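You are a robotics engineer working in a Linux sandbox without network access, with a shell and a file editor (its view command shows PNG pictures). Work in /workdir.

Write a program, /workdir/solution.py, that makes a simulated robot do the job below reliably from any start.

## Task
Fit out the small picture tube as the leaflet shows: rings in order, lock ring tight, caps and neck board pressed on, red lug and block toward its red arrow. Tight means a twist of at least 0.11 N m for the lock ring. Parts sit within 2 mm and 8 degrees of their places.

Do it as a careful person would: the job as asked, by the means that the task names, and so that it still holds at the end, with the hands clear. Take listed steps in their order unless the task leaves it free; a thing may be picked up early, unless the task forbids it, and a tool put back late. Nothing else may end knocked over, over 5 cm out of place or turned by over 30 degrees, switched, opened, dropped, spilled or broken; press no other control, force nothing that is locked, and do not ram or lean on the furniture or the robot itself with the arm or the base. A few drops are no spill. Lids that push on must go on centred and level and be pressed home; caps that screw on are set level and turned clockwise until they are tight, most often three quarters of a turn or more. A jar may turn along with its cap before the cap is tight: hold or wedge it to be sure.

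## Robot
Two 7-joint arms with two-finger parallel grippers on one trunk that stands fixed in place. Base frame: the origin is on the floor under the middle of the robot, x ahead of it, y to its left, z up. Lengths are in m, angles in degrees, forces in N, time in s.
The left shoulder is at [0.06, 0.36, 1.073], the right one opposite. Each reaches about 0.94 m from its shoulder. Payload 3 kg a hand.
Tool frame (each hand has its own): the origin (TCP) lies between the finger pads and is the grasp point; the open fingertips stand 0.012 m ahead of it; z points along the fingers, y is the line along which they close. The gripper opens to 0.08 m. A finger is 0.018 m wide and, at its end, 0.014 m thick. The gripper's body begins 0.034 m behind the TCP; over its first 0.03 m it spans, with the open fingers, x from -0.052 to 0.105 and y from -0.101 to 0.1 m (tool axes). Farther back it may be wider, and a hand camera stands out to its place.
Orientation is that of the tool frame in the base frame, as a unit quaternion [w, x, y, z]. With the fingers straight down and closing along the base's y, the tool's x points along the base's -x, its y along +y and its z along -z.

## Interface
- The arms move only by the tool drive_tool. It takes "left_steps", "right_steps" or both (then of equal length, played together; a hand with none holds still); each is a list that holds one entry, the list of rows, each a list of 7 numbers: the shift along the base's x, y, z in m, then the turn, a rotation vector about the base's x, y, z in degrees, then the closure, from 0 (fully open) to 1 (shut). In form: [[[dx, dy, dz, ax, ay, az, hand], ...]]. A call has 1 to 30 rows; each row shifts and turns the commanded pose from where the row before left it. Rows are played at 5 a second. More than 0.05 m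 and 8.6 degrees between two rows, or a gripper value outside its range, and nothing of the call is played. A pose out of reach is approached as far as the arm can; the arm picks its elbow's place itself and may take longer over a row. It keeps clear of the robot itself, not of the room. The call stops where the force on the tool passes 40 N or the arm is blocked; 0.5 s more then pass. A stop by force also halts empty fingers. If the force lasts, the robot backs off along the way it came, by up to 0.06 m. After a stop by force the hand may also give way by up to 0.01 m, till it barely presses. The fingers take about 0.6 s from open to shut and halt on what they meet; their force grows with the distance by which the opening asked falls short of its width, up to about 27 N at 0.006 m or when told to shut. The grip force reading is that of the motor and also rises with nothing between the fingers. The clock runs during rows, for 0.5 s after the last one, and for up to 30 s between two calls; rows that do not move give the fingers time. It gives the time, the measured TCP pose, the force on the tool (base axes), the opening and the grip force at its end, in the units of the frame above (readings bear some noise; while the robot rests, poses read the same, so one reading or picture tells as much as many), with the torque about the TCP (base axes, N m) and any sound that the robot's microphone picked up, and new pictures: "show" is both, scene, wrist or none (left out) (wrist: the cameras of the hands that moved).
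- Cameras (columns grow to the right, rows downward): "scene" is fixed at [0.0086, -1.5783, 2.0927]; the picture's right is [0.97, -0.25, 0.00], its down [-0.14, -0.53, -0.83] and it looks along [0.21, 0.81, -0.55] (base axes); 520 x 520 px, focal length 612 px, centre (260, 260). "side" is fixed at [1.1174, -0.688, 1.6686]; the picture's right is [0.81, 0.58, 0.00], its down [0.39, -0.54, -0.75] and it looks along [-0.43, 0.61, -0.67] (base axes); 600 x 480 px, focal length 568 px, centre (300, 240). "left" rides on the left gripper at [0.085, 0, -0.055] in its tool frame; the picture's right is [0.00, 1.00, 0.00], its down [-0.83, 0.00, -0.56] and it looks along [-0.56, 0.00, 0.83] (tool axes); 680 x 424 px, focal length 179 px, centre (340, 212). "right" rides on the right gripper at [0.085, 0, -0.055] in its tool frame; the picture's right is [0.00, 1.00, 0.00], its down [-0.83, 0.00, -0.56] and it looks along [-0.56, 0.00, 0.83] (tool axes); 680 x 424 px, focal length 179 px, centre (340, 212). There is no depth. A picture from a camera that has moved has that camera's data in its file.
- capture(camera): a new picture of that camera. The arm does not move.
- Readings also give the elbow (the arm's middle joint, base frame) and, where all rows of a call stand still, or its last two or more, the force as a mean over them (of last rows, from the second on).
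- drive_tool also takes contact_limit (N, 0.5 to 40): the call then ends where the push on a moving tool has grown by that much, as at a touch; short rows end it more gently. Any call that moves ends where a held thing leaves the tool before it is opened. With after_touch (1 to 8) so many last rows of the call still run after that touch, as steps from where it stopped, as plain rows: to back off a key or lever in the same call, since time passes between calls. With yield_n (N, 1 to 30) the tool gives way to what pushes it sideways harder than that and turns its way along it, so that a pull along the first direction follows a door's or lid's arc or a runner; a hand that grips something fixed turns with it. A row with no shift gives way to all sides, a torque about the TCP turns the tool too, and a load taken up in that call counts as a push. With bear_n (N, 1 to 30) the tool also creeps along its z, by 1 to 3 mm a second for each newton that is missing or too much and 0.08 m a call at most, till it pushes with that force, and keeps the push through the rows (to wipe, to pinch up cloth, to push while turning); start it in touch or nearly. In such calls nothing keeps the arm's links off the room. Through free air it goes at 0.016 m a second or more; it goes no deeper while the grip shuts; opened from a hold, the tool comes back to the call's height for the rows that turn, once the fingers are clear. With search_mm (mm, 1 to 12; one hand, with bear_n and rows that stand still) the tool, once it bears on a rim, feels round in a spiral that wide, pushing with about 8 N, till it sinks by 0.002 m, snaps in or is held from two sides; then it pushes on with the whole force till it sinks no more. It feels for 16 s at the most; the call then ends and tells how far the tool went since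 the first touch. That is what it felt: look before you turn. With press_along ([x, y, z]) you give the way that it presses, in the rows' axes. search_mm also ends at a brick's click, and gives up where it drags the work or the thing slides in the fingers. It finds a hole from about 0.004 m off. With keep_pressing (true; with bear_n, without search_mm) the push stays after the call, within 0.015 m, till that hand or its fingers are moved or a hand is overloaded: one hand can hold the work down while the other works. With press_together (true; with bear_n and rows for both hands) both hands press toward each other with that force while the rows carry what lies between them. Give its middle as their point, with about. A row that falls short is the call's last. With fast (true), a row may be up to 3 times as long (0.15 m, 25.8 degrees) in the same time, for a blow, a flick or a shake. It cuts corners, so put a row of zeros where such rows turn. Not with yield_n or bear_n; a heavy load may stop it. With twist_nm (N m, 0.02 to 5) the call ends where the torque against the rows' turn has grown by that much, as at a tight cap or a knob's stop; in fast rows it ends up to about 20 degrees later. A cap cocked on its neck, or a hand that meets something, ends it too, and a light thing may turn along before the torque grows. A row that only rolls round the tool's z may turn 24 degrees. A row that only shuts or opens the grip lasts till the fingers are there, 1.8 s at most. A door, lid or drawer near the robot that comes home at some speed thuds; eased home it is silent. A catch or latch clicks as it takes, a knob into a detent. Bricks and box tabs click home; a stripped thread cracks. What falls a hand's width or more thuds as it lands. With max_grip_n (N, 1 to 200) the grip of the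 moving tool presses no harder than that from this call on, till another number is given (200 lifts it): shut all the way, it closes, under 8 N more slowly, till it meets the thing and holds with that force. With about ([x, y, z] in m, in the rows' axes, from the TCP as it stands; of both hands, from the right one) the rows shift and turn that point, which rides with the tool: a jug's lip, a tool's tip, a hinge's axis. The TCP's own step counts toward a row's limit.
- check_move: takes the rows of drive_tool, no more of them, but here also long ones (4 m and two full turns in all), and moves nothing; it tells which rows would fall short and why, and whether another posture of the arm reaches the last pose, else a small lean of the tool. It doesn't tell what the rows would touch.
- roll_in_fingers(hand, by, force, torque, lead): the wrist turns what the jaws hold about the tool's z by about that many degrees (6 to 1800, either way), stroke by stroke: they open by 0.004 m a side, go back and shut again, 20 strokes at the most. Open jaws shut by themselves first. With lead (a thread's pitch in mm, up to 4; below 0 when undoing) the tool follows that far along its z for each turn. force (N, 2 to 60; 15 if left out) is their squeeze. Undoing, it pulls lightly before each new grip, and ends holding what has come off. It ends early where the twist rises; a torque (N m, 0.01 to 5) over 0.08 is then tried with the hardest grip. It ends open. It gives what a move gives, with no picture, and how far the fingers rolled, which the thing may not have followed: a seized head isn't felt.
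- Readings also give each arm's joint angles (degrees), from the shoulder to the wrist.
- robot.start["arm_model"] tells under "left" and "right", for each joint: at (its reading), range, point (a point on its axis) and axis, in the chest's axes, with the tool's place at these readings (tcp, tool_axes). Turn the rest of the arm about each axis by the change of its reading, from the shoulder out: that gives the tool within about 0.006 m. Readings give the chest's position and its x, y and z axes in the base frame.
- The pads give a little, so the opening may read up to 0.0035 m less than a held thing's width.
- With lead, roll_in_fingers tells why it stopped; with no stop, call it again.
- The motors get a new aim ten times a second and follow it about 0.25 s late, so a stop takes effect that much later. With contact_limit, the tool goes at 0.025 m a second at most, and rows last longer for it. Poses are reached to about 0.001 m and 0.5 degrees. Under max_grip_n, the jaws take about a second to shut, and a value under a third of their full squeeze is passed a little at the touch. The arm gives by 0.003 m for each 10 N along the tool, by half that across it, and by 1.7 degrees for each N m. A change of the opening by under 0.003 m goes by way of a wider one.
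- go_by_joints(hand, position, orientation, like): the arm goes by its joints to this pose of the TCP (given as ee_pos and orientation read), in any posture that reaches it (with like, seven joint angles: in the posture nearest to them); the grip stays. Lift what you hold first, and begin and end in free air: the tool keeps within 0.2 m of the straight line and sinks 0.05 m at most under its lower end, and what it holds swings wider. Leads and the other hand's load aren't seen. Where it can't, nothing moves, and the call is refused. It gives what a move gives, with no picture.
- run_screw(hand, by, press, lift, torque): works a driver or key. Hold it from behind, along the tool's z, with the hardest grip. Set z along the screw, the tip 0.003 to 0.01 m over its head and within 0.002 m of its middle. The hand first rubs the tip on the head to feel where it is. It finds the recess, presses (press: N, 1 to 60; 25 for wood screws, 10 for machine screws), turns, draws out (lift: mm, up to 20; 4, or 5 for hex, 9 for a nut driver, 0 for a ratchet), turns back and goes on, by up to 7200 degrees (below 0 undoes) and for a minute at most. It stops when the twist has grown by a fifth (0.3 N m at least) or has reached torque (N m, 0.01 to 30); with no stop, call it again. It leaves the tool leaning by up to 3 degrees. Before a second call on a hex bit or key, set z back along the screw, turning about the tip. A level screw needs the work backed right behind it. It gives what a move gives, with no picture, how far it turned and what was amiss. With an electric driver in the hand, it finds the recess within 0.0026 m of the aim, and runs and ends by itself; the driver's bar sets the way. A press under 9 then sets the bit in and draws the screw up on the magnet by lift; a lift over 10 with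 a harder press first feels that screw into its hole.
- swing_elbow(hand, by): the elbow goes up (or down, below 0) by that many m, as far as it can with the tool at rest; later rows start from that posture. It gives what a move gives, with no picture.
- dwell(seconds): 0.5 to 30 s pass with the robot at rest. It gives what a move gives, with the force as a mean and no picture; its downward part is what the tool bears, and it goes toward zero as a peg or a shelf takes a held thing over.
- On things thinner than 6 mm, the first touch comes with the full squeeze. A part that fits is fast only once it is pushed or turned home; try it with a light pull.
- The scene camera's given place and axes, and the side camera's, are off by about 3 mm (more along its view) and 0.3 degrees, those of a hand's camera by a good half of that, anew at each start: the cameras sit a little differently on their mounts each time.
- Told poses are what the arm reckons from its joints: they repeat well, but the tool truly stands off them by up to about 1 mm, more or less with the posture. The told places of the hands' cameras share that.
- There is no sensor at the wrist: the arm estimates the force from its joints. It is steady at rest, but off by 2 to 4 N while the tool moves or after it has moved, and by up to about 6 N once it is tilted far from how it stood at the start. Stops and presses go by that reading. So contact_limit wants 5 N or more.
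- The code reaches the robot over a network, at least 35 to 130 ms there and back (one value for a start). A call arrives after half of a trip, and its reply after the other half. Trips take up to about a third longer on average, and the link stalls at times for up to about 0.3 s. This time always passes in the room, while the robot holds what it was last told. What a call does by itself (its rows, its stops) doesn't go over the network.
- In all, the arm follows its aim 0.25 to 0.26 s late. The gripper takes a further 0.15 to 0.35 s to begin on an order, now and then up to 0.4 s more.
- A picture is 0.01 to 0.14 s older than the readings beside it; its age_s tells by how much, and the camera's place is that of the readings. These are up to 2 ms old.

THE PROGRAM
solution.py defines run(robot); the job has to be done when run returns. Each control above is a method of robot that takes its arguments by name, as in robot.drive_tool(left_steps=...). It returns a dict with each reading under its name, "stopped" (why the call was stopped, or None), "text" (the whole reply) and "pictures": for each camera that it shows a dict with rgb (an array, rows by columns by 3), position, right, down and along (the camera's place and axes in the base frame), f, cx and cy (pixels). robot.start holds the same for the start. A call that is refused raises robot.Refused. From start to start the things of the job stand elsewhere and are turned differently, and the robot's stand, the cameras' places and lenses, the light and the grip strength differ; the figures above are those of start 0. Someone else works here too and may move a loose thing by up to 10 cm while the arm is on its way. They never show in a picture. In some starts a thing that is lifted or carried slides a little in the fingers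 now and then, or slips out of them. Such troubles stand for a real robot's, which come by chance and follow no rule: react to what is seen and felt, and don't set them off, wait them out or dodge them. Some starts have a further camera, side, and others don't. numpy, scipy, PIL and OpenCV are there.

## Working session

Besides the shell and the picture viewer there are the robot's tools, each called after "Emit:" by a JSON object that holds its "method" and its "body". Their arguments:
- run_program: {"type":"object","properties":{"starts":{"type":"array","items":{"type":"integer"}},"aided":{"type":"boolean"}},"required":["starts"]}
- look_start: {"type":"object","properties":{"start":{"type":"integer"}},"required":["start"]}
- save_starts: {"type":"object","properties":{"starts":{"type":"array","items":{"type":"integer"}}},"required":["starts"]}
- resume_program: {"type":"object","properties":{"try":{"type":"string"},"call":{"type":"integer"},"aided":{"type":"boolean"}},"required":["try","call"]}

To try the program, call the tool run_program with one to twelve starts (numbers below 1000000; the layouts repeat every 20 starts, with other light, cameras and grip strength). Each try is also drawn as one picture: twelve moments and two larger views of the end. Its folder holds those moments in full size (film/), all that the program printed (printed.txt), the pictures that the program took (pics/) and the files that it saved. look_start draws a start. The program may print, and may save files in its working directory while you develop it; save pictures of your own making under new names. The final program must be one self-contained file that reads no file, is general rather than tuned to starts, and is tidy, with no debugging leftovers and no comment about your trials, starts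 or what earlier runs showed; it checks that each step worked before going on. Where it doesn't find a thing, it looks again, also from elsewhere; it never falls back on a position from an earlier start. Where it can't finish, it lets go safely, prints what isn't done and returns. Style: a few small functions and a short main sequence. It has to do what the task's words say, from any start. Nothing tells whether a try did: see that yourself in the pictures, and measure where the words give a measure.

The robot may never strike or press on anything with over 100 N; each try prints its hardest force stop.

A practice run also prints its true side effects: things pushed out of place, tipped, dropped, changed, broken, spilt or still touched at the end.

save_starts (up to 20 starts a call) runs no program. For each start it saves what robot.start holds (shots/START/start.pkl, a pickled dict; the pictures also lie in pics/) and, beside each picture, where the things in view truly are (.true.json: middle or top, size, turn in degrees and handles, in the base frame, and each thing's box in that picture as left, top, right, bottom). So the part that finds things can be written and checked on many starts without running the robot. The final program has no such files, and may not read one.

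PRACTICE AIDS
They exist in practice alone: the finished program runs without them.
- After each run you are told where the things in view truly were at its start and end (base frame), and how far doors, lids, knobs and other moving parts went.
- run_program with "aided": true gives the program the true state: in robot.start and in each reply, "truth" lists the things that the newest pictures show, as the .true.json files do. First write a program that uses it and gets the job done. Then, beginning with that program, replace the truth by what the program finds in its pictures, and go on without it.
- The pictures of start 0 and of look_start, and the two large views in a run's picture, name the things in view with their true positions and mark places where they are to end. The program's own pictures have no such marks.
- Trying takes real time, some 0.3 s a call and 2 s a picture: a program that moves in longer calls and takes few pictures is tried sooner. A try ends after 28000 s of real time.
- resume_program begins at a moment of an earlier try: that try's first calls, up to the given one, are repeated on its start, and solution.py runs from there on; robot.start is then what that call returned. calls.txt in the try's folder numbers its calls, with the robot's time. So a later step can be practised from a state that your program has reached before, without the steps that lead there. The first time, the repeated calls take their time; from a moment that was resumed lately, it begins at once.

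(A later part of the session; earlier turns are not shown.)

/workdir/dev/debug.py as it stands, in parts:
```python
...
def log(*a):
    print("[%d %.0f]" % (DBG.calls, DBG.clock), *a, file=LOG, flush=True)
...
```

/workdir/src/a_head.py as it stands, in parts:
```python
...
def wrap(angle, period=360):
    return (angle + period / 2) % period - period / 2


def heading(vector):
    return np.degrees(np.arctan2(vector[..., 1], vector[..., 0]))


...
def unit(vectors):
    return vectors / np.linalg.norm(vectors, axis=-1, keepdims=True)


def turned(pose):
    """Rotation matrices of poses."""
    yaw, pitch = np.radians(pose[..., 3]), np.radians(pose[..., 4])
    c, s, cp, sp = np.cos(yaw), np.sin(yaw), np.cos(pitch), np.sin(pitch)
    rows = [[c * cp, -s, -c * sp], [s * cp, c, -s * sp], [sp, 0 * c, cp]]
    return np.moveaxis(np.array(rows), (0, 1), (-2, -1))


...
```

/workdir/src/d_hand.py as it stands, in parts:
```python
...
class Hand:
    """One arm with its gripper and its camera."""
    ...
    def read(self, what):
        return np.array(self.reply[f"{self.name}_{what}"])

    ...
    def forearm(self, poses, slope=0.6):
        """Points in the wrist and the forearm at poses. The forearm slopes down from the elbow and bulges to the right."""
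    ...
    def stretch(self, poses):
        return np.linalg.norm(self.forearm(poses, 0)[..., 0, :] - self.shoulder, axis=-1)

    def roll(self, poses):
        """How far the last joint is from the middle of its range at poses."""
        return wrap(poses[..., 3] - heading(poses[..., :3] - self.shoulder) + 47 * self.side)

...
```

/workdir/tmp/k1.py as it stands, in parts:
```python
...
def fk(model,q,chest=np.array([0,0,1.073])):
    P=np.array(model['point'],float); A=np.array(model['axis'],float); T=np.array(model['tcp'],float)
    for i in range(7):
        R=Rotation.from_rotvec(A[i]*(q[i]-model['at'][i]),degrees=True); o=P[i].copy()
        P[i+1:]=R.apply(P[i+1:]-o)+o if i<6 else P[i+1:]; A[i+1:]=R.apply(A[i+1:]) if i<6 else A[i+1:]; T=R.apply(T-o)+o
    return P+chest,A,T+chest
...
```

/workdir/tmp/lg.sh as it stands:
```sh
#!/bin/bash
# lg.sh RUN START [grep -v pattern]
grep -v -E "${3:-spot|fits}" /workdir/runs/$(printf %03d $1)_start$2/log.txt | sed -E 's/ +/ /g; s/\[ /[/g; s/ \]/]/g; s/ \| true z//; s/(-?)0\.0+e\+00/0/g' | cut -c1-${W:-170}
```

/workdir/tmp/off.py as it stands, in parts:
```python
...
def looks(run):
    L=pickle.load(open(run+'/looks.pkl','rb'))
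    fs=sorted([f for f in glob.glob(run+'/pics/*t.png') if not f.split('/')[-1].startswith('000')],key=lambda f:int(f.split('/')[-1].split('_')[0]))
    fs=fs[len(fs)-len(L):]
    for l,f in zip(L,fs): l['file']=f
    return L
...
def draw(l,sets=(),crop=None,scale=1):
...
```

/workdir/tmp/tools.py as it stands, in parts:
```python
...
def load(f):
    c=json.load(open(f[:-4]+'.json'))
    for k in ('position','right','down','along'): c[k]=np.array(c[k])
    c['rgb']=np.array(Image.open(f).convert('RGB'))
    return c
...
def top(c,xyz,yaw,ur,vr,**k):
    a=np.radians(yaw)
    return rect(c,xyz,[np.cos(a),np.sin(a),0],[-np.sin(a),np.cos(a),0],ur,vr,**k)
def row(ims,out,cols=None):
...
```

```bash
cd /workdir; cat > tmp/k2.py <<'E'
exec(open('/workdir/tmp/k1.py').read().split("if __name__")[0])
import re
for run,s,calls in (('022',21,(114,116,117,118,119)),('017',11,None)):
    d=f'runs/{run}_start{s}'
    print(''.join([l[:250] for l in open(d+'/log.txt') if 'leant' in l][:1]))
    print([l[:100] for l in open(d+'/log.txt') if ' tube tube' in l][:3])
    if calls is None: continue
    S=pickle.load(open(f'shots/{s%20}/start.pkl','rb'))
    J=pickle.load(open(d+'/joints.pkl','rb'))
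    for c,name,pose,q,el in J:
        if c not in calls: continue
        h=Hand.__new__(Hand); h.side=1 if name=='left' else -1; h.shoulder=np.array([0.06,0.36*h.side,1.073])
        P,A,T=fk(S['arm_model'][name],q)
        print(c,pose,q,el); print(P); print(A[4:]); print(h.forearm(pose[None])[0])
E
python3 tmp/k2.py | tail -48; ls runs/022_start21/film
```

```text
[118 213]   >> l the left forearm leant on something, up to 12 N|stopped in row 4 (left hand): touch [   0.8595    0.318     0.9943 -178.0498  -37.2002] [ 7.4  5.4 -4.9]

['[13 17] tube tube [0.7781 0.2196 0.9    2.625  0.    ] 0.40 err [0.1 0.6] yaw -0 z 1.031 tilt 0\n', '[62 109] tube tube [0.7469 0.2189 0.9    2.5312 0.    ] 0.42 err [-0.1  0.9] yaw -0 z 1.031 tilt 0\n']
[44 94]   >> l ['the left forearm leant on something, up to 11 N'] [   0.7958    0.3045    1.0043 -137.9153  -15.0697] [-0.3  0.4 -0.6]

['[5 11] tube tube [ 0.6938  0.1875  0.9    87.375   0.    ] 0.46 err [0.8 0.5] yaw 0.4 | true z 1.031']
00_0s.png
01_16s.png
02_38s.png
03_56s.png
04_74s.png
05_86s.png
06_107s.png
07_131s.png
08_156s.png
09_174s.png
10_204s.png
11_218s.png
```

```bash
cd /workdir; python3 - <<'E'
exec(open('/workdir/tmp/k1.py').read().split("if __name__")[0])
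d='runs/022_start21'
S=pickle.load(open(f'shots/1/start.pkl','rb'))
J=pickle.load(open(d+'/joints.pkl','rb')); print(len(J),J[-1][0])
for c,name,pose,q,el in J[-2:]:
    h=Hand.__new__(Hand); h.side=1 if name=='left' else -1; h.shoulder=np.array([0.06,0.36*h.side,1.073])
    P,A,T=fk(S['arm_model'][name],q)
    print(c,pose,q,el); print(P); print(A[4:]); print(h.forearm(pose[None])[0])
E
```

```text
99 113
112 [   0.8453    0.3169    1.0224 -177.6872  -36.972 ] [  30.6   36.1  -30.8   93.8   31.7   19.5 -193.8] [0.291  0.273  1.2869]
[[0.06   0.36   1.073 ]
 [0.06   0.36   1.073 ]
 [0.2203 0.2653 1.3283]
 [0.2911 0.2724 1.2865]
 [0.6534 0.2894 1.1359]
 [0.6534 0.2894 1.1359]
 [0.7852 0.3152 1.1017]]
[[-0.8226 -0.1071  0.5585]
 [-0.2267  0.9624 -0.1493]
 [-0.6013 -0.0177  0.7988]]
[[0.6515 0.3273 1.136 ]
 [0.642  0.2535 1.1266]
 [0.5524 0.275  1.1685]
 [0.4686 0.3407 1.2159]]
113 [   0.8453    0.317     1.0226 -177.7314  -37.083 ] [  30.6   36.1  -30.8   93.8   31.6   19.4 -193.8] [0.291  0.2719 1.287 ]
[[0.06   0.36   1.073 ]
 [0.06   0.36   1.073 ]
 [0.2203 0.2653 1.3283]
 [0.2911 0.2724 1.2865]
 [0.6534 0.2894 1.1359]
 [0.6534 0.2894 1.1359]
 [0.7852 0.3151 1.102 ]]
[[-0.8226 -0.1071  0.5585]
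 [-0.2258  0.9628 -0.1479]
 [-0.6025 -0.0187  0.7979]]
[[0.6512 0.3275 1.1358]
 [0.6418 0.2537 1.1265]
 [0.5522 0.2751 1.1683]
 [0.4684 0.3408 1.2157]]
```

View /workdir/runs/022_start21/film/11_218s.png

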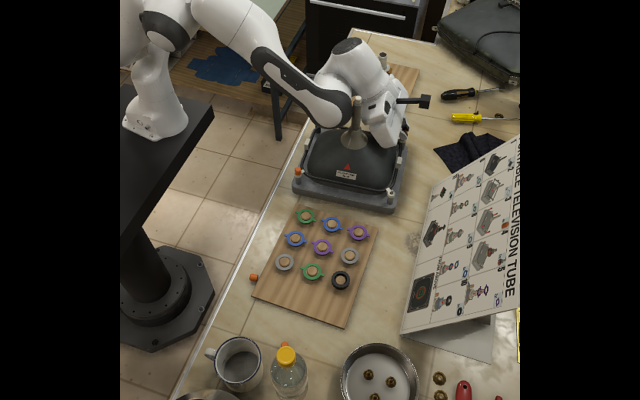

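```bash
cd /workdir; cat > tmp/k3.py <<'E'
exec(open('/workdir/tmp/k1.py').read().split("if __name__")[0])
import matplotlib; matplotlib.use('Agg'); import matplotlib.pyplot as plt
E
python3 -c "import matplotlib" ; cat > tmp/k3.py <<'E'
exec(open('/workdir/tmp/k1.py').read().split("if __name__")[0])
S=pickle.load(open(f'shots/1/start.pkl','rb'))
R=[]
for d in sorted(glob.glob('runs/02*'))+sorted(glob.glob('runs/019*')):
    try: J=pickle.load(open(d+'/joints.pkl','rb'))
    except Exception: continue
    last=None
    for c,name,pose,q,el in J:
        if pose[2]>1.06 : continue
        if last is not None and np.linalg.norm(pose-last)<0.06: continue
        last=pose
        h=Hand.__new__(Hand); h.side=1 if name=='left' else -1; h.shoulder=np.array([0.06,0.36*h.side,1.073])
        P,A,T=fk(S['arm_model'][name],q)
        F=h.forearm(pose[None])[0]
        fw=unit(P[4]-P[3]); along=-turned(pose)[:,2]; fl=pose[:3]-0.207*along
        m=unit(unit(fl-h.shoulder)-(0,0,0.6))
        R.append([h.side,wrap(heading(fw)-heading(m)),np.degrees(np.arcsin(fw[2])-np.arcsin(m[2])),q[5],np.linalg.norm(F[0]-P[4]),np.linalg.norm(F[1]-(P[4]-0.075*A[5])),h.stretch(pose[None])[0],h.roll(pose),pose[4],q[0],q[2],q[3]])
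R=np.array(R); np.save('tmp/R.npy',R); print(len(R))
for side in (1,-1):
    r=R[R[:,0]==side]
    print('side',side,'az dev pct',np.percentile(r[:,1],[1,5,25,50,75,95,99]).round(0),'el dev',np.percentile(r[:,2],[1,5,25,50,75,95,99]).round(0))
    for lo,hi in ((0,25),(25,40),(40,60),(60,90),(90,200)):
        k=(r[:,3]>=lo)&(r[:,3]<hi)
        if k.any(): print('  q6',lo,hi,k.sum(),'az',np.percentile(r[k,1],[5,50,95]).round(0),'el',np.percentile(r[k,2],[5,50,95]).round(0),'wrist err',np.percentile(r[k,4],[50,90,100]).round(3),'bulge',np.percentile(r[k,5],[50,90,100]).round(3))
    for lo,hi in ((0.3,0.45),(0.45,0.55),(0.55,0.62),(0.62,0.68),(0.68,0.8)):
        k=(r[:,6]>=lo)&(r[:,6]<hi)
        if k.any(): print('  stretch',lo,hi,k.sum(),'az',np.percentile(r[k,1],[5,50,95]).round(0),'el',np.percentile(r[k,2],[5,50,95]).round(0))
E
python3 tmp/k3.py
```

```text
2889
side 1 az dev pct [-10.  -5.  -1.   3.   6.  12.  17.] el dev [-17. -13.  -5.   1.   8.  18.  20.]
  q6 0 25 291 az [-3.  7. 16.] el [-16.  -7.   3.] wrist err [0.028 0.058 0.107] bulge [0.037 0.077 0.14 ]
  q6 25 40 285 az [-4.  2. 10.] el [-14.  -3.  15.] wrist err [0.012 0.028 0.053] bulge [0.015 0.037 0.069]
  q6 40 60 536 az [-4.  3. 10.] el [-9.  2. 14.] wrist err [0.008 0.022 0.045] bulge [0.01  0.029 0.058]
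  q6 60 90 458 az [-7.  0.  7.] el [-3.  8. 18.] wrist err [0.009 0.019 0.027] bulge [0.012 0.025 0.036]
  q6 90 200 52 az [-5.  2.  9.] el [ 9. 19. 28.] wrist err [0.008 0.014 0.02 ] bulge [0.009 0.018 0.026]
  stretch 0.3 0.45 210 az [-2.  5. 13.] el [-17. -11.  -7.]
  stretch 0.45 0.55 452 az [-5.  4. 14.] el [-11.  -5.   1.]
  stretch 0.55 0.62 510 az [-6.  3. 11.] el [-3.  3.  8.]
  stretch 0.62 0.68 401 az [-5.  1.  9.] el [ 6. 12. 19.]
  stretch 0.68 0.8 68 az [-4.  1.  6.] el [15. 19. 28.]
side -1 az dev pct [-16. -12.  -6.  -2.   2.  12.  18.] el dev [-16. -12.  -5.   3.  11.  19.  23.]
  q6 0 25 186 az [-11.  -3.  18.] el [-17.  -8.   9.] wrist err [0.022 0.048 0.086] bulge [0.028 0.063 0.112]
  q6 25 40 185 az [-14.  -2.  12.] el [-12.  -4.  18.] wrist err [0.014 0.046 0.059] bulge [0.019 0.06  0.078]
  q6 40 60 422 az [-10.  -2.   6.] el [-10.   1.  17.] wrist err [0.013 0.022 0.035] bulge [0.017 0.028 0.046]
  q6 60 90 360 az [-12.  -1.   9.] el [-6.  8. 19.] wrist err [0.009 0.024 0.046] bulge [0.011 0.032 0.061]
  q6 90 200 77 az [-8. -3.  5.] el [11. 17. 24.] wrist err [0.009 0.021 0.025] bulge [0.012 0.027 0.032]
  stretch 0.3 0.45 158 az [-11.  -5.  -0.] el [-17. -11.  -7.]
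  stretch 0.45 0.55 370 az [-13.  -3.   6.] el [-10.  -5.   1.]
  stretch 0.55 0.62 302 az [-14.  -1.  12.] el [-1.  4.  8.]
  stretch 0.62 0.68 352 az [-10.   1.  18.] el [ 8. 14. 19.]
  stretch 0.68 0.8 66 az [-8. -0.  8.] el [16. 19. 24.]Traceback (most recent call last):
  File "<string>", line 1, in <module>
    import matplotlib
ModuleNotFoundError: No module named 'matplotlib'
```

```bash
cd /workdir; python3 - <<'E'
import json,glob,numpy as np
np.set_printoptions(precision=3,suppress=True,linewidth=200)
for s in range(20):
    T={}
    for f in glob.glob(f'shots/{s}/**/*.true.json',recursive=True):
        d=json.load(open(f)); d=d if isinstance(d,list) else d.get('things',d)
        for t in d: T[(t['name'],tuple(t['centre'][:2]))]=t
    rings=np.array([t['centre'] for t in T.values() if 'ring' in t['name']])
    c=np.median(rings,0)
    print(s,'tray',c[:2],'|',' '.join('%s %s h%.2f'%(t['name'][:10],np.array(t['centre'][:2])-c[:2],t['size'][2]) for t in T.values() if not any(k in t['name'] for k in('ring','yoke','tube','coil','neck','cap')) and abs(t['centre'][1]-c[1])<0.36 and t['centre'][2]>0.9 ), '| caps',np.array([np.array(t['centre'][:2])-c[:2] for t in T.values() if 'cap' in t['name']]).round(2).tolist())
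E
W=200 tmp/lg.sh 22 37 | grep -nE "way cap|fine cap|TROUBLE|>>|mouth|took" | head -60
```

```text
0 tray [ 0.745 -0.197] |  | caps [[-0.11, -0.23], [-0.13, 0.11], [-0.15, -0.11], [-0.14, -0.19]]
1 tray [ 0.751 -0.041] |  | caps [[-0.15, 0.02], [-0.0, -0.24], [-0.13, -0.12], [0.08, -0.23]]
2 tray [ 0.53  -0.153] |  | caps [[-0.13, -0.09], [0.02, -0.22], [-0.12, -0.2], [-0.15, 0.04]]
3 tray [0.697 0.004] |  | caps [[-0.08, -0.23], [-0.17, 0.23], [-0.15, -0.05], [-0.0, -0.21]]
4 tray [ 0.664 -0.048] |  | caps [[0.07, -0.24], [-0.04, -0.22], [0.06, -0.2], [0.03, -0.16]]
5 tray [ 0.73  -0.053] |  | caps [[-0.1, -0.21], [-0.13, -0.07], [-0.14, -0.12], [0.05, -0.18]]
6 tray [ 0.63  -0.053] |  | caps [[-0.0, -0.2], [0.04, -0.2], [-0.07, -0.23], [-0.1, -0.12]]
7 tray [ 0.63  -0.003] |  | caps [[-0.13, -0.15], [0.12, -0.01], [0.04, -0.18], [0.12, -0.17]]
8 tray [ 0.59  -0.104] |  | caps [[-0.05, -0.14], [-0.14, 0.03], [-0.15, 0.14], [-0.11, -0.2]]
9 tray [ 0.695 -0.051] |  | caps [[-0.04, -0.23], [-0.14, -0.06], [0.01, -0.23], [-0.14, -0.2]]
10 tray [ 0.541 -0.056] |  | caps [[-0.03, -0.23], [0.09, -0.14], [-0.15, 0.01], [0.07, -0.23]]
11 tray [ 0.717 -0.083] |  | caps [[0.0, -0.25], [-0.07, -0.21], [-0.19, -0.07], [0.07, -0.24]]
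12 tray [ 0.656 -0.036] |  | caps [[-0.06, -0.2], [-0.16, -0.05], [0.08, -0.22], [-0.15, 0.05]]
13 tray [ 0.58  -0.103] |  | caps [[-0.14, -0.13], [-0.12, -0.02], [0.13, -0.08], [0.12, -0.17]]
14 tray [ 0.544 -0.041] |  | caps [[-0.11, -0.19], [-0.09, -0.12], [-0.02, -0.13], [-0.13, -0.01]]
15 tray [ 0.68  -0.153] |  | caps [[-0.02, -0.21], [-0.02, -0.17], [-0.06, -0.2], [0.03, 0.12]]
16 tray [ 0.73  -0.153] |  | caps [[0.08, -0.23], [0.03, -0.21], [-0.02, -0.22], [0.0, -0.18]]
17 tray [ 0.636 -0.048] |  | caps [[-0.14, -0.03], [-0.0, -0.11], [-0.04, -0.18], [0.07, -0.18]]
18 tray [ 0.63  -0.053] |  | caps [[0.02, -0.13], [0.03, -0.19], [-0.12, -0.06], [-0.08, -0.22]]
19 tray [ 0.68  -0.153] |  | caps [[0.05, -0.24], [0.11, -0.12], [-0.1, -0.2], [-0.13, 0.14]]
8:[43 64] took [0.0004 0.0002 0. 0.0079 -0.0016] 0.0238
11:[51 77] >> l stopped in row 4 (left hand): touch [0.5591 0.2388 1.0004 0.3712 11.0211] [0.1 -2.3 -0.8]
12:[52 84] >> l the left tool went since the first touch: [0.0018, 0.0, -0.0004]|stopped in row 10 (left hand): it sank and bears again, or is held from two sides [0.5612 0.2384 0.9815 0.3258 11.3647] [-
19:[61 100] way cap None left 0.4 [0.4973 -0.0755 0.9199 150. -30.] [0.7982 0.1432 0.9879 240.375 -30.]
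21:[69 122] fine cap [0.4991 -0.0764 0.9 0. 0.] 0.69 err [0.1 -0.4] yaw 41 z 0.908 tilt 0
22:[74 129] took [0.0006 -0.0002 -0.0001 -0.066 0.0567] 0.0151
25:[85 144] >> l stopped in row 4 (left hand): touch [0.7984 0.1437 0.9926 -119.587 -30.0127] [-2.2 -1. 0.]
27:[86 152] >> l the left tool went since the first touch: [-0.0026, -0.001, -0.005]|heard: snap|stopped in row 10 (left hand): it sank and bears again, or is held from two sides [0.7958 0.1426 0.984 -11
30:[88 154] way cap None right 1.0 [0.7095 -0.2261 0.9199 120. -30.] [0.5584 0.332 0.9879 225.375 -30.]
31:[99 176] fine cap [0.7094 -0.2242 0.9 85.7812 90.] 0.03 err [-41.6 88.8] yaw 76 z 0.908 tilt 90
32:[104 183] way cap None right 1.3 [0.6336 -0.163 0.9202 120. -15.] [0.5612 0.1436 0.9882 210.375 -15.]
34:[110 196] fine cap [0.6332 -0.1632 0.908 0. 0.] 0.71 err [0.2 -1.2] yaw -55 z 0.916 tilt 0
35:[115 203] took [-0.0007 0.0001 -0.0002 0.2401 0.0804] 0.0149
38:[124 216] >> r stopped in row 3 (right hand): touch [0.566 0.1459 0.9997 210.2698 -14.918] [0.3 1.3 2.]
40:[125 222] >> r the right tool went since the first touch: [0.0049, 0.006, -0.0196]|stopped in row 10 (right hand): it sank and bears again, or is held from two sides [0.5707 0.1519 0.9798 210.6847 -14
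44:[132 229] >> r stopped in row 4 (right hand): touch [0.5669 0.1471 0.9914 210.555 -15.2238] [0.6 -0.5 1.2]
46:[133 234] >> r the right tool went since the first touch: [0.0021, 0.0032, -0.0114]|stopped in row 10 (right hand): it sank and bears again, or is held from two sides [0.5692 0.1503 0.9797 211.6055 -1
48:[133 234] TROUBLE a cap the cap didn't snap on
51:[154 266] way cap None right 0.3 [0.6332 -0.163 0.9282 90. -15.] [0.5591 0.1444 0.9882 209.9375 -15.]
52:[165 290] fine cap [0.6308 -0.1607 0.908 -75.4688 90.] 0.65 err [-0.2 1.3] yaw -88 z 0.918 tilt 134
53:[171 297] mouth [np.float32(1.0471765), np.float32(1.2062049)]
54:[171 297] way cap cap to move right 0.6 [0.6306 -0.1599 0.9252 104.5312 -20.] [0.5624 -0.1746 0.9252 480. -20.]
55:[177 306] fine cap [0.6307 -0.1618 0.908 -70.7812 90.] 0.61 err [-0.3 0.2] yaw -84 z 0.918 tilt 134
56:[182 313] took [-0.0006 0.0002 -0.0005 0.0033 0.1522] 0.0151
57:[192 326] way cap None left 0.4 [0.5609 -0.1742 0.9279 510. -30.] [0.5578 0.3329 0.9879 224.9375 -30.]
58:[203 350] fine cap [0.5636 -0.1736 0.908 -85.7812 90.] 0.44 err [0.6 1.4] yaw 72 z 0.918 tilt 134
59:[209 357] mouth [np.float32(1.0830171), np.float32(1.0403116)]
60:[209 357] way cap cap to move left 0.5 [0.5635 -0.1716 0.925 634.2188 0.] [0.5642 -0.1767 0.925 495. 0.]
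61:[215 365] fine cap [0.5622 -0.1743 0.908 -78.2812 90.] 0.31 err [-0.8 0.7] yaw 80 z 0.918 tilt 134
62:[223 381] way cap None left 1.3 [0.5661 -0.177 0.9202 150. -15.] [0.5593 0.3344 0.9882 194.9375 -15.]
63:[234 406] fine cap [0.5635 -0.1738 0.908 -90. 90.] 0.40 err [0.5 1.2] yaw 68 z 0.918 tilt 134
64:[243 423] mouth [np.float32(1.0835624), np.float32(0.85454714)]
65:[243 423] way cap cap to move left 0.4 [0.5635 -0.1718 0.925 270. 0.] [0.5646 -0.1743 0.925 210. 0.]
66:[251 439] fine cap [0.5621 -0.1773 0.908 -36.5625 90.] 0.45 err [-0.9 -2.3] yaw -59 z 0.918 tilt 134
67:[259 455] mouth [np.float32(0.8571785), np.float32(0.66323686)]
68:[259 455] way cap cap to tip right 0.7 [0.5587 -0.1747 0.9241 503.4375 -45.] [0.5587 -0.1747 0.9241 503.4375 -45.]
69:[270 472] fine cap [0.5622 -0.1745 0.908 -72.1875 90.] 0.57 err [-0.8 0.5] yaw 86 z 0.918 tilt 134
70:[276 478] mouth [np.float32(1.0699614), np.float32(1.2355176)]
71:[276 478] way cap cap to tip left 1.6 [0.5608 -0.1701 0.9238 287.8125 20.] [0.5608 -0.1701 0.9238 287.8125 20.]
72:[287 498] fine cap [0.5638 -0.1765 0.908 -97.5 90.] 0.45 err [0.8 -1.5] yaw 60 z 0.918 tilt 134
73:[295 513] mouth [np.float32(0.9191876), np.float32(0.9581225)]
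74:[295 513] TROUBLE a cap the part doesn't stay where it was seen
77:[305 529] way cap cap to move right 0.7 [0.5639 -0.1756 0.9252 442.5 -20.] [0.5624 -0.1746 0.9252 480. -20.]
78:[316 545] fine cap [0.5624 -0.1743 0.908 -76.875 90.] 0.68 err [-0.6 0.7] yaw 81 z 0.918 tilt 134
79:[322 552] mouth [np.float32(1.0427295), np.float32(1.0643811)]
80:[322 552] way cap cap to move left 1.1 [0.561 -0.1684 0.925 283.125 0.] [0.6176 -0.1805 0.925 30. 0.]
81:[333 573] fine cap [0.5625 -0.1733 0.908 -90. 90.] 0.29 err [-0.5 1.7] yaw 68 z 0.918 tilt 134
82:[341 588] way cap None left 1.4 [0.5658 -0.1752 0.92 285. 0.] [0.5573 0.3346 0.988 337.5938 0.]
83:[352 613] fine cap [0.5621 -0.1726 0.908 -85.7812 90.] 0.32 err [-0.9 2.4] yaw 72 z 0.918 tilt 134
84:[360 627] way cap None left 1.4 [0.5664 -0.1779 0.9202 165. -15.] [0.5592 0.3338 0.9882 307.5938 -15.]
85:[371 651] fine cap [0.5614 -0.1747 0.908 -47.3438 90.] 0.60 err [-1.6 0.3] yaw -69 z 0.918 tilt 134
86:[377 657] mouth [np.float32(0.88460743), np.float32(1.1535622)]
87:[377 657] way cap cap to tip right 1.7 [0.5583 -0.1713 0.9238 -47.3438 20.] [0.5583 -0.1713 0.9238 -47.3438 20.]
88:[388 678] fine cap [0.5624 -0.1794 0.9 -30. 90.] 0.08 err [-0.6 -4.4] yaw -52 z 0.918 tilt 134
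89:[394 690] way cap None left 0.9 [0.6033 -0.224 0.9202 150. -15.] [0.5592 0.3338 0.9882 307.5938 -15.]
90:[405 712] fine cap [0.6012 -0.2212 0.9 -87.6562 90.] 0.63 err [-0.8 1.8] yaw 89 z 0.908 tilt 87
91:[414 728] mouth [np.float32(0.7768687), np.float32(0.32894936)]
92:[414 728] TROUBLE a cap the part doesn't stay where it was seen
94:[424 750] >> l BY JOINTS [101.5 -37.5 -63. 107.7 -61. 71.2 -122.7] -> [28.6 -11.8 -12.1 112.5 -21.8 49.3 -144.9] [0.639 0.233 1.2764 -171.0355 -34.2973] [-1.4 -2.7 2.3]
96:[427 752] way cap cap to move right 5.4 [0.6013 -0.2244 0.9172 92.3438 -20.] [0.6197 -0.1767 0.9252 345. -20.]
```

```bash
cd /workdir; cat > tmp/v2.py <<'E'
exec(open('/workdir/tmp/off.py').read())
ims=[]
for d in ['020_start0','020_start1','020_start3','020_start7','020_start10','020_start16','021_start13','021_start15','022_start37']:
    L=looks('runs/'+d)
    l=[l for l in L if l['tag'].startswith('finding') and l['pose'][1]<0.0][0]
    c=load(l['file']); c['position']=l['place']
    rings=np.array([t['centre'] for t in l['truth'] if 'ring' in t['name']]); m=np.median(rings,0)
    im=top(c,[m[0],m[1],0.9],-90,(-130,500),(-250,250),s=0.75,tick=50)
    ImageDraw.Draw(im).text((2,2),d+' %s'%(l['place']-m).round(2),fill='red'); ims.append(im)
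row(ims,'tmp/o.png',3)
E
python3 tmp/v2.py
```

```text
Traceback (most recent call last):
  File "/workdir/tmp/v2.py", line 5, in <module>
    l=[l for l in L if l['tag'].startswith('finding') and l['pose'][1]<0.0][0]
      ~~~~~~~~~~~~~~~~~~~~~~~~~~~~~~~~~~~~~~~~~~~~~~~~~~~~~~~~~~~~~~~~~~~~~^^^
IndexError: list index out of range
```

View /workdir/tmp/o.png

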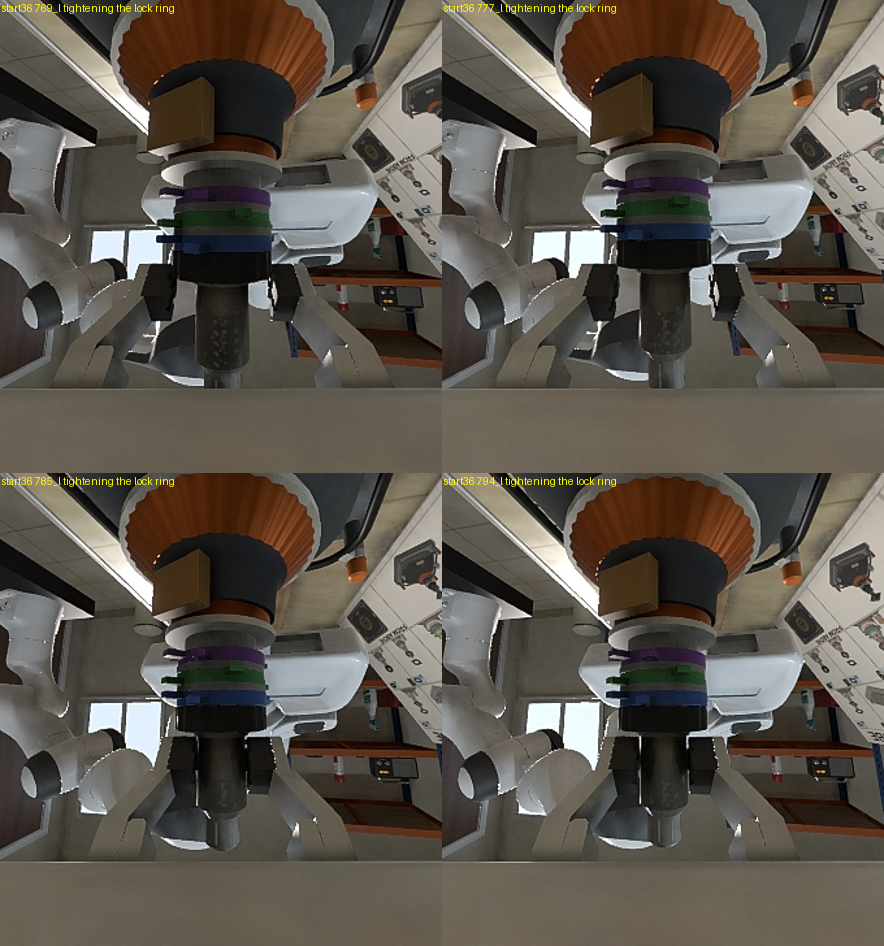

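```bash
cd /workdir; sed -i "s/l=\[l for l in L if l\['tag'\].startswith('finding') and l\['pose'\]\[1\]<0.0\]\[0\]/l=min([l for l in L if l['tag'].startswith('finding')],key=lambda l:l['place'][1])/" tmp/v2.py; python3 tmp/v2.py && echo ok
```

```text
Traceback (most recent call last):
  File "/workdir/tmp/v2.py", line 5, in <module>
    l=min([l for l in L if l['tag'].startswith('finding')],key=lambda l:l['place'][1])
ValueError: min() iterable argument is empty
```

```bash
cd /workdir; sed -i "s/for l in L if l\['tag'\].startswith('finding')\]/for l in L[:6]]/" tmp/v2.py; python3 tmp/v2.py && echo ok
```

```text
ok
```

View /workdir/tmp/o.png

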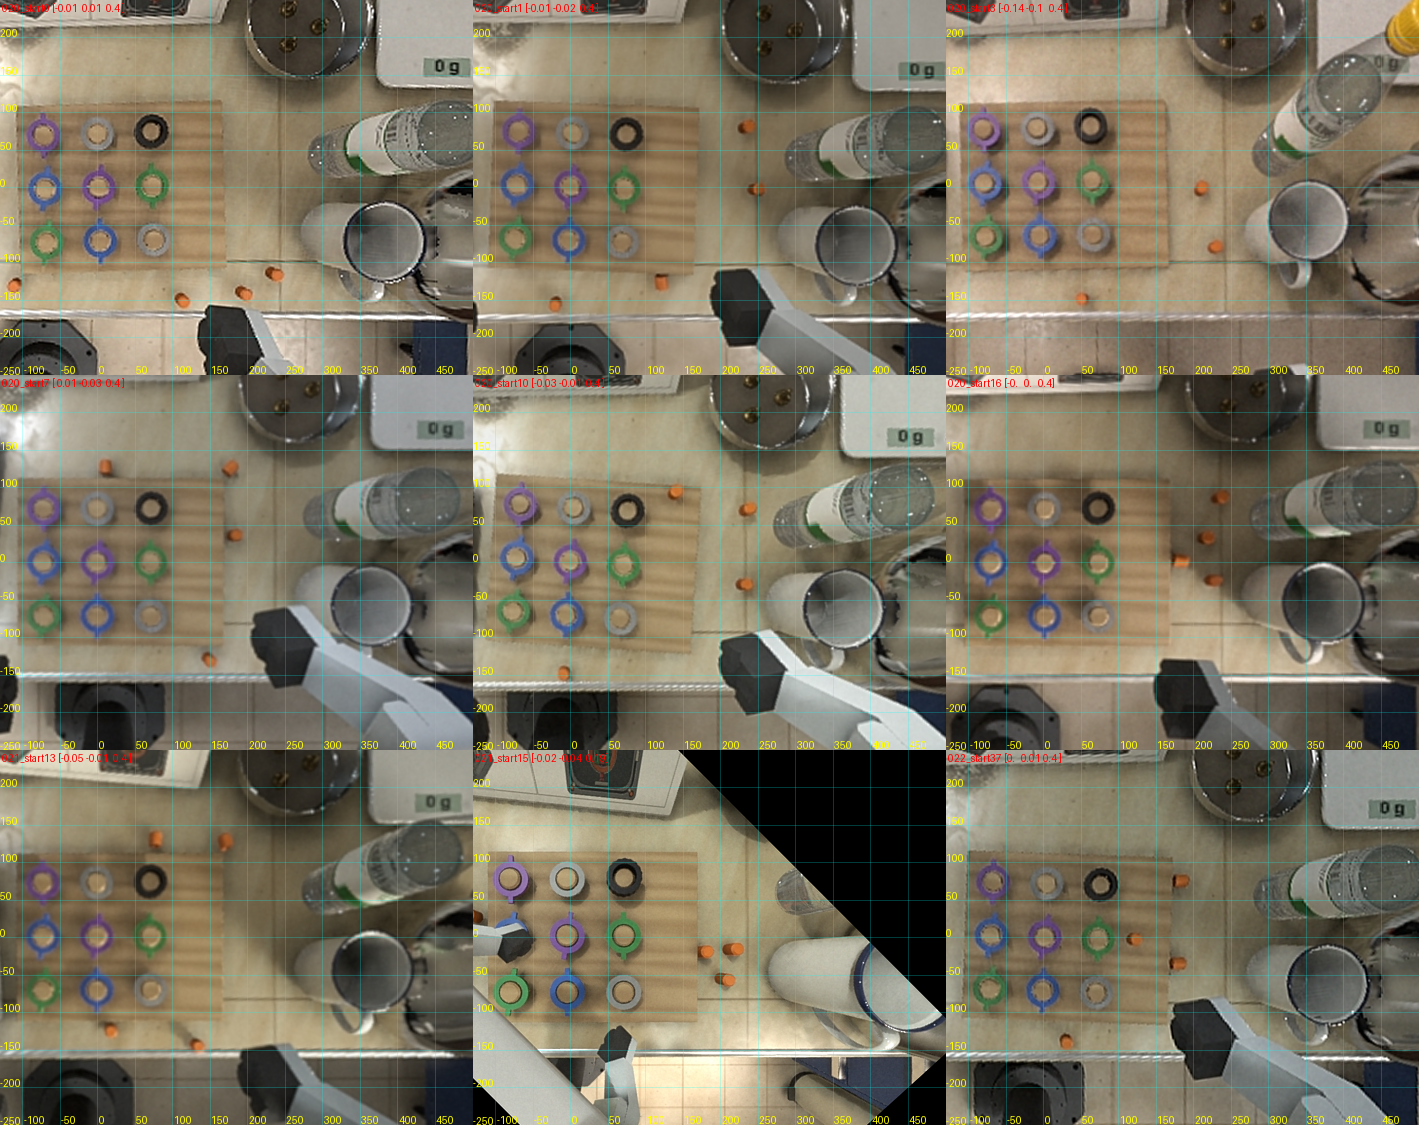

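```bash
cd /workdir; W=170 tmp/lg.sh 22 37 | awk '/^\[(4[2-9][0-9]|[5-9][0-9][0-9]) /' | grep -vE "inhand|tube tube|=====" | head -70; cat > tmp/v3.py <<'E'
exec(open('/workdir/tmp/off.py').read())
L=looks('runs/022_start37')
ims=[]
for l in L:
    if l['call']>500 and l['place'][1]<-0.15 and l['place'][0]>0.6:
        im=draw(l,scale=0.42); ImageDraw.Draw(im).text((2,14),'%d %s'%(l['call'],l['pose'].round(2)),fill='red'); ims.append(im)
print(len(ims)); row(ims[:25],'tmp/o.png',5)
E
python3 tmp/v3.py
```

```text
[424 750] >> l BY JOINTS [101.5 -37.5 -63. 107.7 -61. 71.2 -122.7] -> [28.6 -11.8 -12.1 112.5 -21.8 49.3 -144.9] [0.639 0.233 1.2764 -171.0355 -34.2973] [-1.4 -2.7 2.3]
[427 752] way cap cap to move right 5.4 [0.6013 -0.2244 0.9172 92.3438 -20.] [0.6197 -0.1767 0.9252 345. -20.]
[438 768] fine cap [0.6014 -0.2217 0.9 -88.5938 90.] 0.68 err [-0.6 1.3] yaw 88 z 0.908 tilt 87
[443 775] took [0.0001 0.0006 -0.0004 0.0072 -0.0291] 0.0148
[452 790] way cap None left 1.1 [0.6226 -0.1776 0.9282 555. -15.] [0.7972 0.3345 0.9882 427.4375 -15.]
[463 816] fine cap [0.6221 -0.1779 0.908 -14.5312 90.] 0.59 err [0.1 -0.9] yaw 88 z 0.916 tilt 87
[469 822] mouth [np.float32(0.5086209), np.float32(0.72884905)]
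[469 822] way cap cap to move left 0.7 [0.6202 -0.1774 0.925 345.4688 0.] [0.6208 -0.1781 0.925 15. 0.]
[477 836] fine cap [0.6222 -0.178 0.908 -15. 90.] 0.68 err [0.2 -1.] yaw 88 z 0.916 tilt 87
[482 843] took [-0. -0.0003 0. 0.0527 0.3261] 0.0151
[492 857] way cap None right 0.4 [0.6244 -0.1748 0.9276 60. -37.] [0.556 0.1434 0.9876 202.4375 -37.]
[503 884] fine cap [0.6218 -0.1772 0.908 14.5312 90.] 0.64 err [-0.2 -0.2] yaw -89 z 0.916 tilt 90
[511 895] mouth [np.float32(0.5287283), np.float32(0.76969475)]
[511 895] way cap cap to tip left 1.8 [0.6177 -0.1782 0.9241 194.5312 -45.] [0.6177 -0.1782 0.9241 194.5312 -45.]
[523 917] fine cap [0.6223 -0.1762 0.908 15.4688 90.] 0.61 err [0.3 0.8] yaw -89 z 0.916 tilt 90
[528 923] took [-0.0005 0.0004 -0.0002 0.0912 0.0779] 0.0148
[538 939] way cap None right 0.5 [0.6805 -0.1775 0.9276 495. -37.] [0.5566 0.3326 0.9876 217.4375 -37.]
[549 964] top 1.2386336
[549 964] fine cap [0.6823 -0.1758 0.908 0. 0.] 0.62 err [0.3 -0.8] yaw -41 z 0.916 tilt 0
[554 971] took [0.0006 0.0001 -0.0002 0.0233 -0.2292] 0.0151
[561 983] pin [0.0013 -0.0009] 0.36
[565 987] >> r stopped in row 4 (right hand): touch [0.5573 0.3323 0.9888 217.3143 -36.9724] [-2.9 2.3 3.1]
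[565 987] down [-0.0007 0.0006 0.0012 -0.1232 0.0276] [-2.9 2.3 3.1]
[566 993] >> r the right tool went since the first touch: [-0.0009, -0.0008, -0.0013]|heard: snap|stopped in row 10 (right hand): it sank and bears again, or is held from
[566 993] pressed True [-0.0015 -0.0004 -0.0003 0.1756 -0.8633] [-2.1 2.6 1.7]
[568 996] way cap None left 1.8 [0.5665 -0.1769 0.9202 150. -15.] [0.7972 0.3345 0.9882 419.9375 -15.]
[579 1020] fine cap [0.5613 -0.1745 0.908 -39.8438 90.] 0.58 err [-1.7 0.5] yaw -62 z 0.918 tilt 134
[585 1026] mouth [np.float32(0.8697564), np.float32(1.1623554)]
[585 1026] way cap cap to tip right 0.3 [0.5581 -0.1718 0.9241 140.1562 -45.] [0.5581 -0.1718 0.9241 140.1562 -45.]
[596 1043] fine cap [0.5625 -0.1746 0.908 -75. 90.] 0.57 err [-0.5 0.4] yaw 83 z 0.918 tilt 134
[604 1054] mouth [np.float32(1.0881845), np.float32(1.1318079)]
[604 1054] way cap cap to move right 0.1 [0.5622 -0.1738 0.9252 105. -20.] [0.5622 -0.1747 0.9252 495. -20.]
[610 1061] fine cap [0.5624 -0.1753 0.908 -81.0938 90.] 0.57 err [-0.6 -0.3] yaw 77 z 0.918 tilt 134
[615 1068] took [0.0003 -0.0002 -0.0004 0.0688 0.1539] 0.0151
[623 1080] way cap None left 0.8 [0.5627 -0.1753 0.9282 510. -15.] [0.7972 0.3345 0.9882 419.9375 -15.]
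[634 1099] fine cap [0.5621 -0.174 0.908 -50.625 90.] 0.61 err [-0.9 -0.] yaw 73 z 0.918 tilt 134
[640 1104] mouth [np.float32(0.8814587), np.float32(1.0621305)]
[640 1104] way cap cap to tip right 0.2 [0.5595 -0.1707 0.9241 489.375 -45.] [0.5595 -0.1707 0.9241 489.375 -45.]
[643 1113] >> l BY JOINTS [158.8 29.7 -118.4 116.9 29.9 44.1 -185.4] -> [21.8 -13.7 26.9 118.6 -3.3 38.7 -163.7] [0.4458 -0.0942 1.2509 -215.704 -35.9283] [0.1 -3.4 0.6]
[653 1129] fine cap [0.5633 -0.1737 0.908 -76.875 90.] 0.56 err [0.3 0.3] yaw 47 z 0.918 tilt 134
[661 1139] mouth [np.float32(1.0824502), np.float32(1.0924144)]
[661 1139] way cap cap to move right 0.1 [0.5631 -0.1729 0.9252 463.125 -20.] [0.5622 -0.1747 0.9252 495. -20.]
[667 1146] top 1.6770182
[667 1146] fine cap [0.5632 -0.1749 0.908 0. 0.] 0.63 err [0.2 -0.9] yaw -56 z 0.918 tilt 134
[667 1146] way cap None left 0.8 [0.5631 -0.1748 0.9282 508. -15.] [0.7972 0.3345 0.9882 419.9375 -15.]
[678 1167] fine cap [0.5622 -0.1738 0.908 -53.4375 90.] 0.62 err [-0.8 0.2] yaw 71 z 0.918 tilt 134
[684 1173] mouth [np.float32(0.9117058), np.float32(1.2269402)]
[684 1173] way cap cap to tip right 0.2 [0.5597 -0.1704 0.9241 486.5625 -45.] [0.5597 -0.1704 0.9241 486.5625 -45.]
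[695 1190] fine cap [0.563 -0.1737 0.908 -77.8125 90.] 0.57 err [-0. 0.3] yaw 46 z 0.918 tilt 134
[703 1200] mouth [np.float32(1.0844493), np.float32(1.1958075)]
[703 1200] way cap cap to move right 0.1 [0.5628 -0.1729 0.9252 462.1875 -20.] [0.5622 -0.1747 0.9252 495. -20.]
[709 1208] fine cap [0.5622 -0.174 0.908 -83.4375 90.] 0.54 err [-0.8 -0.] yaw 41 z 0.918 tilt 134
[714 1214] took [-0.0002 0.0001 -0.0006 0.0278 -0.0717] 0.0149
[724 1228] way cap None left 0.8 [0.5627 -0.1753 0.9282 510. -15.] [0.7972 0.3345 0.9882 419.9375 -15.]
[735 1249] fine cap [0.5559 -0.1673 0.908 -42.6562 90.] 0.67 err [-1.1 0.7] yaw 87 z 0.916 tilt 90
[741 1255] mouth [np.float32(0.54678553), np.float32(0.44380865)]
[741 1255] way cap cap to move right 0.2 [0.5552 -0.1668 0.9252 497.3438 -20.] [0.5636 -0.1749 0.9252 30. -20.]
[752 1275] fine cap [0.5562 -0.1681 0.908 -38.4375 90.] 0.69 err [-0.8 -0.1] yaw -88 z 0.916 tilt 90
[755 1280] took [-0.0005 0.0004 -0.0003 -0.027 0.0047] 0.0149
[764 1296] way cap None left 0.8 [0.5627 -0.1753 0.9282 150. -15.] [0.7972 0.3345 0.9882 419.9375 -15.]
[775 1316] fine cap [0.5634 -0.1759 0.908 29.0625 90.] 0.65 err [0.4 0.1] yaw 88 z 0.916 tilt 90
[781 1322] mouth [np.float32(0.56619686), np.float32(0.8863908)]
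[781 1322] way cap cap to tip left 0.7 [0.5597 -0.1779 0.9241 209.0625 -45.] [0.5597 -0.1779 0.9241 209.0625 -45.]
[787 1329] fine cap [0.5635 -0.1754 0.908 34.2188 90.] 0.65 err [0.5 0.6] yaw -87 z 0.916 tilt 90
[792 1335] took [-0.0004 0.0005 -0.0008 0.0143 0.0161] 0.0148
[802 1350] way cap None left 0.8 [0.5627 -0.1753 0.9282 510. -15.] [0.7972 0.3345 0.9882 419.9375 -15.]
[808 1360] top 1.0641823
[808 1360] fine cap [0.5688 -0.1728 0.908 0. 0.] 0.65 err [0.8 -0.8] yaw -49 z 0.916 tilt 0
[813 1366] took [0.0001 0.0004 -0.0007 0.0635 -0.0756] 0.0149
[821 1382] pin [-0.0001 -0.0007] 0.33
72
```

```bash
cd /workdir; W=170 tmp/lg.sh 22 37 | awk '/^\[(8[2-9][0-9]|9[0-9][0-9]|1[0-9][0-9][0-9]) /' | grep -vE "inhand|tube tube|=====" | head -24; cat > tmp/v3.py <<'E'
exec(open('/workdir/tmp/off.py').read())
L=looks('runs/022_start37')
ims=[]
for l in L:
    if l['call']>822:
        im=draw(l,scale=0.52); ImageDraw.Draw(im).text((2,14),'%d %s'%(l['call'],l['pose'].round(2)),fill='red'); ims.append(im)
print(len(ims)); row(ims[:16],'tmp/o.png',4)
E
python3 tmp/v3.py
```

```text
[821 1382] pin [-0.0001 -0.0007] 0.33
[824 1385] >> l stopped in row 4 (left hand): touch [0.7969 0.3337 0.9967 60.1504 -15.1917] [-2.3 -1.2 -0.5]
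[824 1385] down [-0.0002 -0. 0.0085 0.2129 -0.1917] [-2.3 -1.2 -0.5]
[825 1393] >> l the left tool went since the first touch: [-0.0013, -0.0003, -0.0014]|heard: snap|stopped in row 10 (left hand): it sank and bears again, or is held from 
[825 1393] pressed True [-0.0017 -0.0003 -0.0008 -0.0663 0.4733] [1.4 -1.8 1.8]
[827 1395] way cap None right 4.5 [0.7497 -0.3096 0.9191 105. -44.] [0.5554 0.1425 0.9871 209.9375 -44.]
[838 1414] fine cap [0.7506 -0.3131 0.9 -82.0312 90.] 0.59 err [-0.4 -0.1] yaw 88 z 0.908 tilt 90
[846 1424] mouth [np.float32(0.37667823), np.float32(0.47837496)]
[846 1424] way cap cap to move right 4.7 [0.7501 -0.3095 0.9164 97.9688 -40.] [0.5603 -0.1728 0.9244 495. -40.]
[852 1432] fine cap [0.7503 -0.3131 0.9 -82.0312 90.] 0.66 err [-0.7 -0.1] yaw 88 z 0.908 tilt 90
[856 1436] >> r stopped in row 3 (right hand): touch [0.7498 -0.3089 0.9413 97.7962 -40.2178] [1.6 0.1 1.9]
[857 1438] >> r stopped in row 5 (right hand): touch [0.7504 -0.3089 0.927 97.4531 -40.1241] [2.5 0.2 2.2]
[857 1438] TROUBLE a cap the fingers came down on something
[867 1459] >> l BY JOINTS [110.9 -52.1 -61.4 107.5 -74.3 83.2 -119.8] -> [45.2 -12.9 -26.9 112. -26.4 50.8 -142.3] [0.6389 0.2331 1.2764 -171.3054 -34.0838] [-1.2 -1.2 2.
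[870 1462] way cap cap to move right 4.8 [0.7493 -0.3056 0.9164 97.9688 -40.] [0.559 -0.1687 0.9244 480. -40.]
[883 1481] way cap None right 4.9 [0.7516 -0.31 0.9191 90. -44.] [0.5553 0.1422 0.9871 187.8125 -44.]
[891 1492] fine cap [0.7501 -0.3133 0.9 -81.5625 90.] 0.48 err [-0.9 -0.3] yaw 88 z 0.908 tilt 90
[897 1498] mouth [np.float32(0.39279655), np.float32(0.35576633)]
[897 1498] way cap cap to move right 5.2 [0.7496 -0.3097 0.9164 98.4375 -40.] [0.6263 -0.1766 0.9244 15. -40.]
[905 1510] way cap None right 4.9 [0.7515 -0.3112 0.9196 90. -37.] [0.5564 0.1415 0.9876 202.8125 -37.]
[913 1520] fine cap [0.7508 -0.3127 0.9 -79.2188 90.] 0.52 err [-0.2 0.3] yaw -89 z 0.908 tilt 90
[919 1526] mouth [np.float32(0.38469544), np.float32(0.40929613)]
[919 1526] way cap cap to move right 5.3 [0.7494 -0.3052 0.9164 100.7812 -40.] [0.6301 -0.1756 0.9244 375. -40.]
[926 1542] >> r BY JOINTS [-93.6 22.5 114. 105.7 -45.2 59.8 -132.3] -> [22.7 -7.7 -13.6 108.1 -20.1 49.3 -146.5] [0.6729 -0.302 1.277 164.1978 -34.1441] [0.4 1.3 0.7]
57
```

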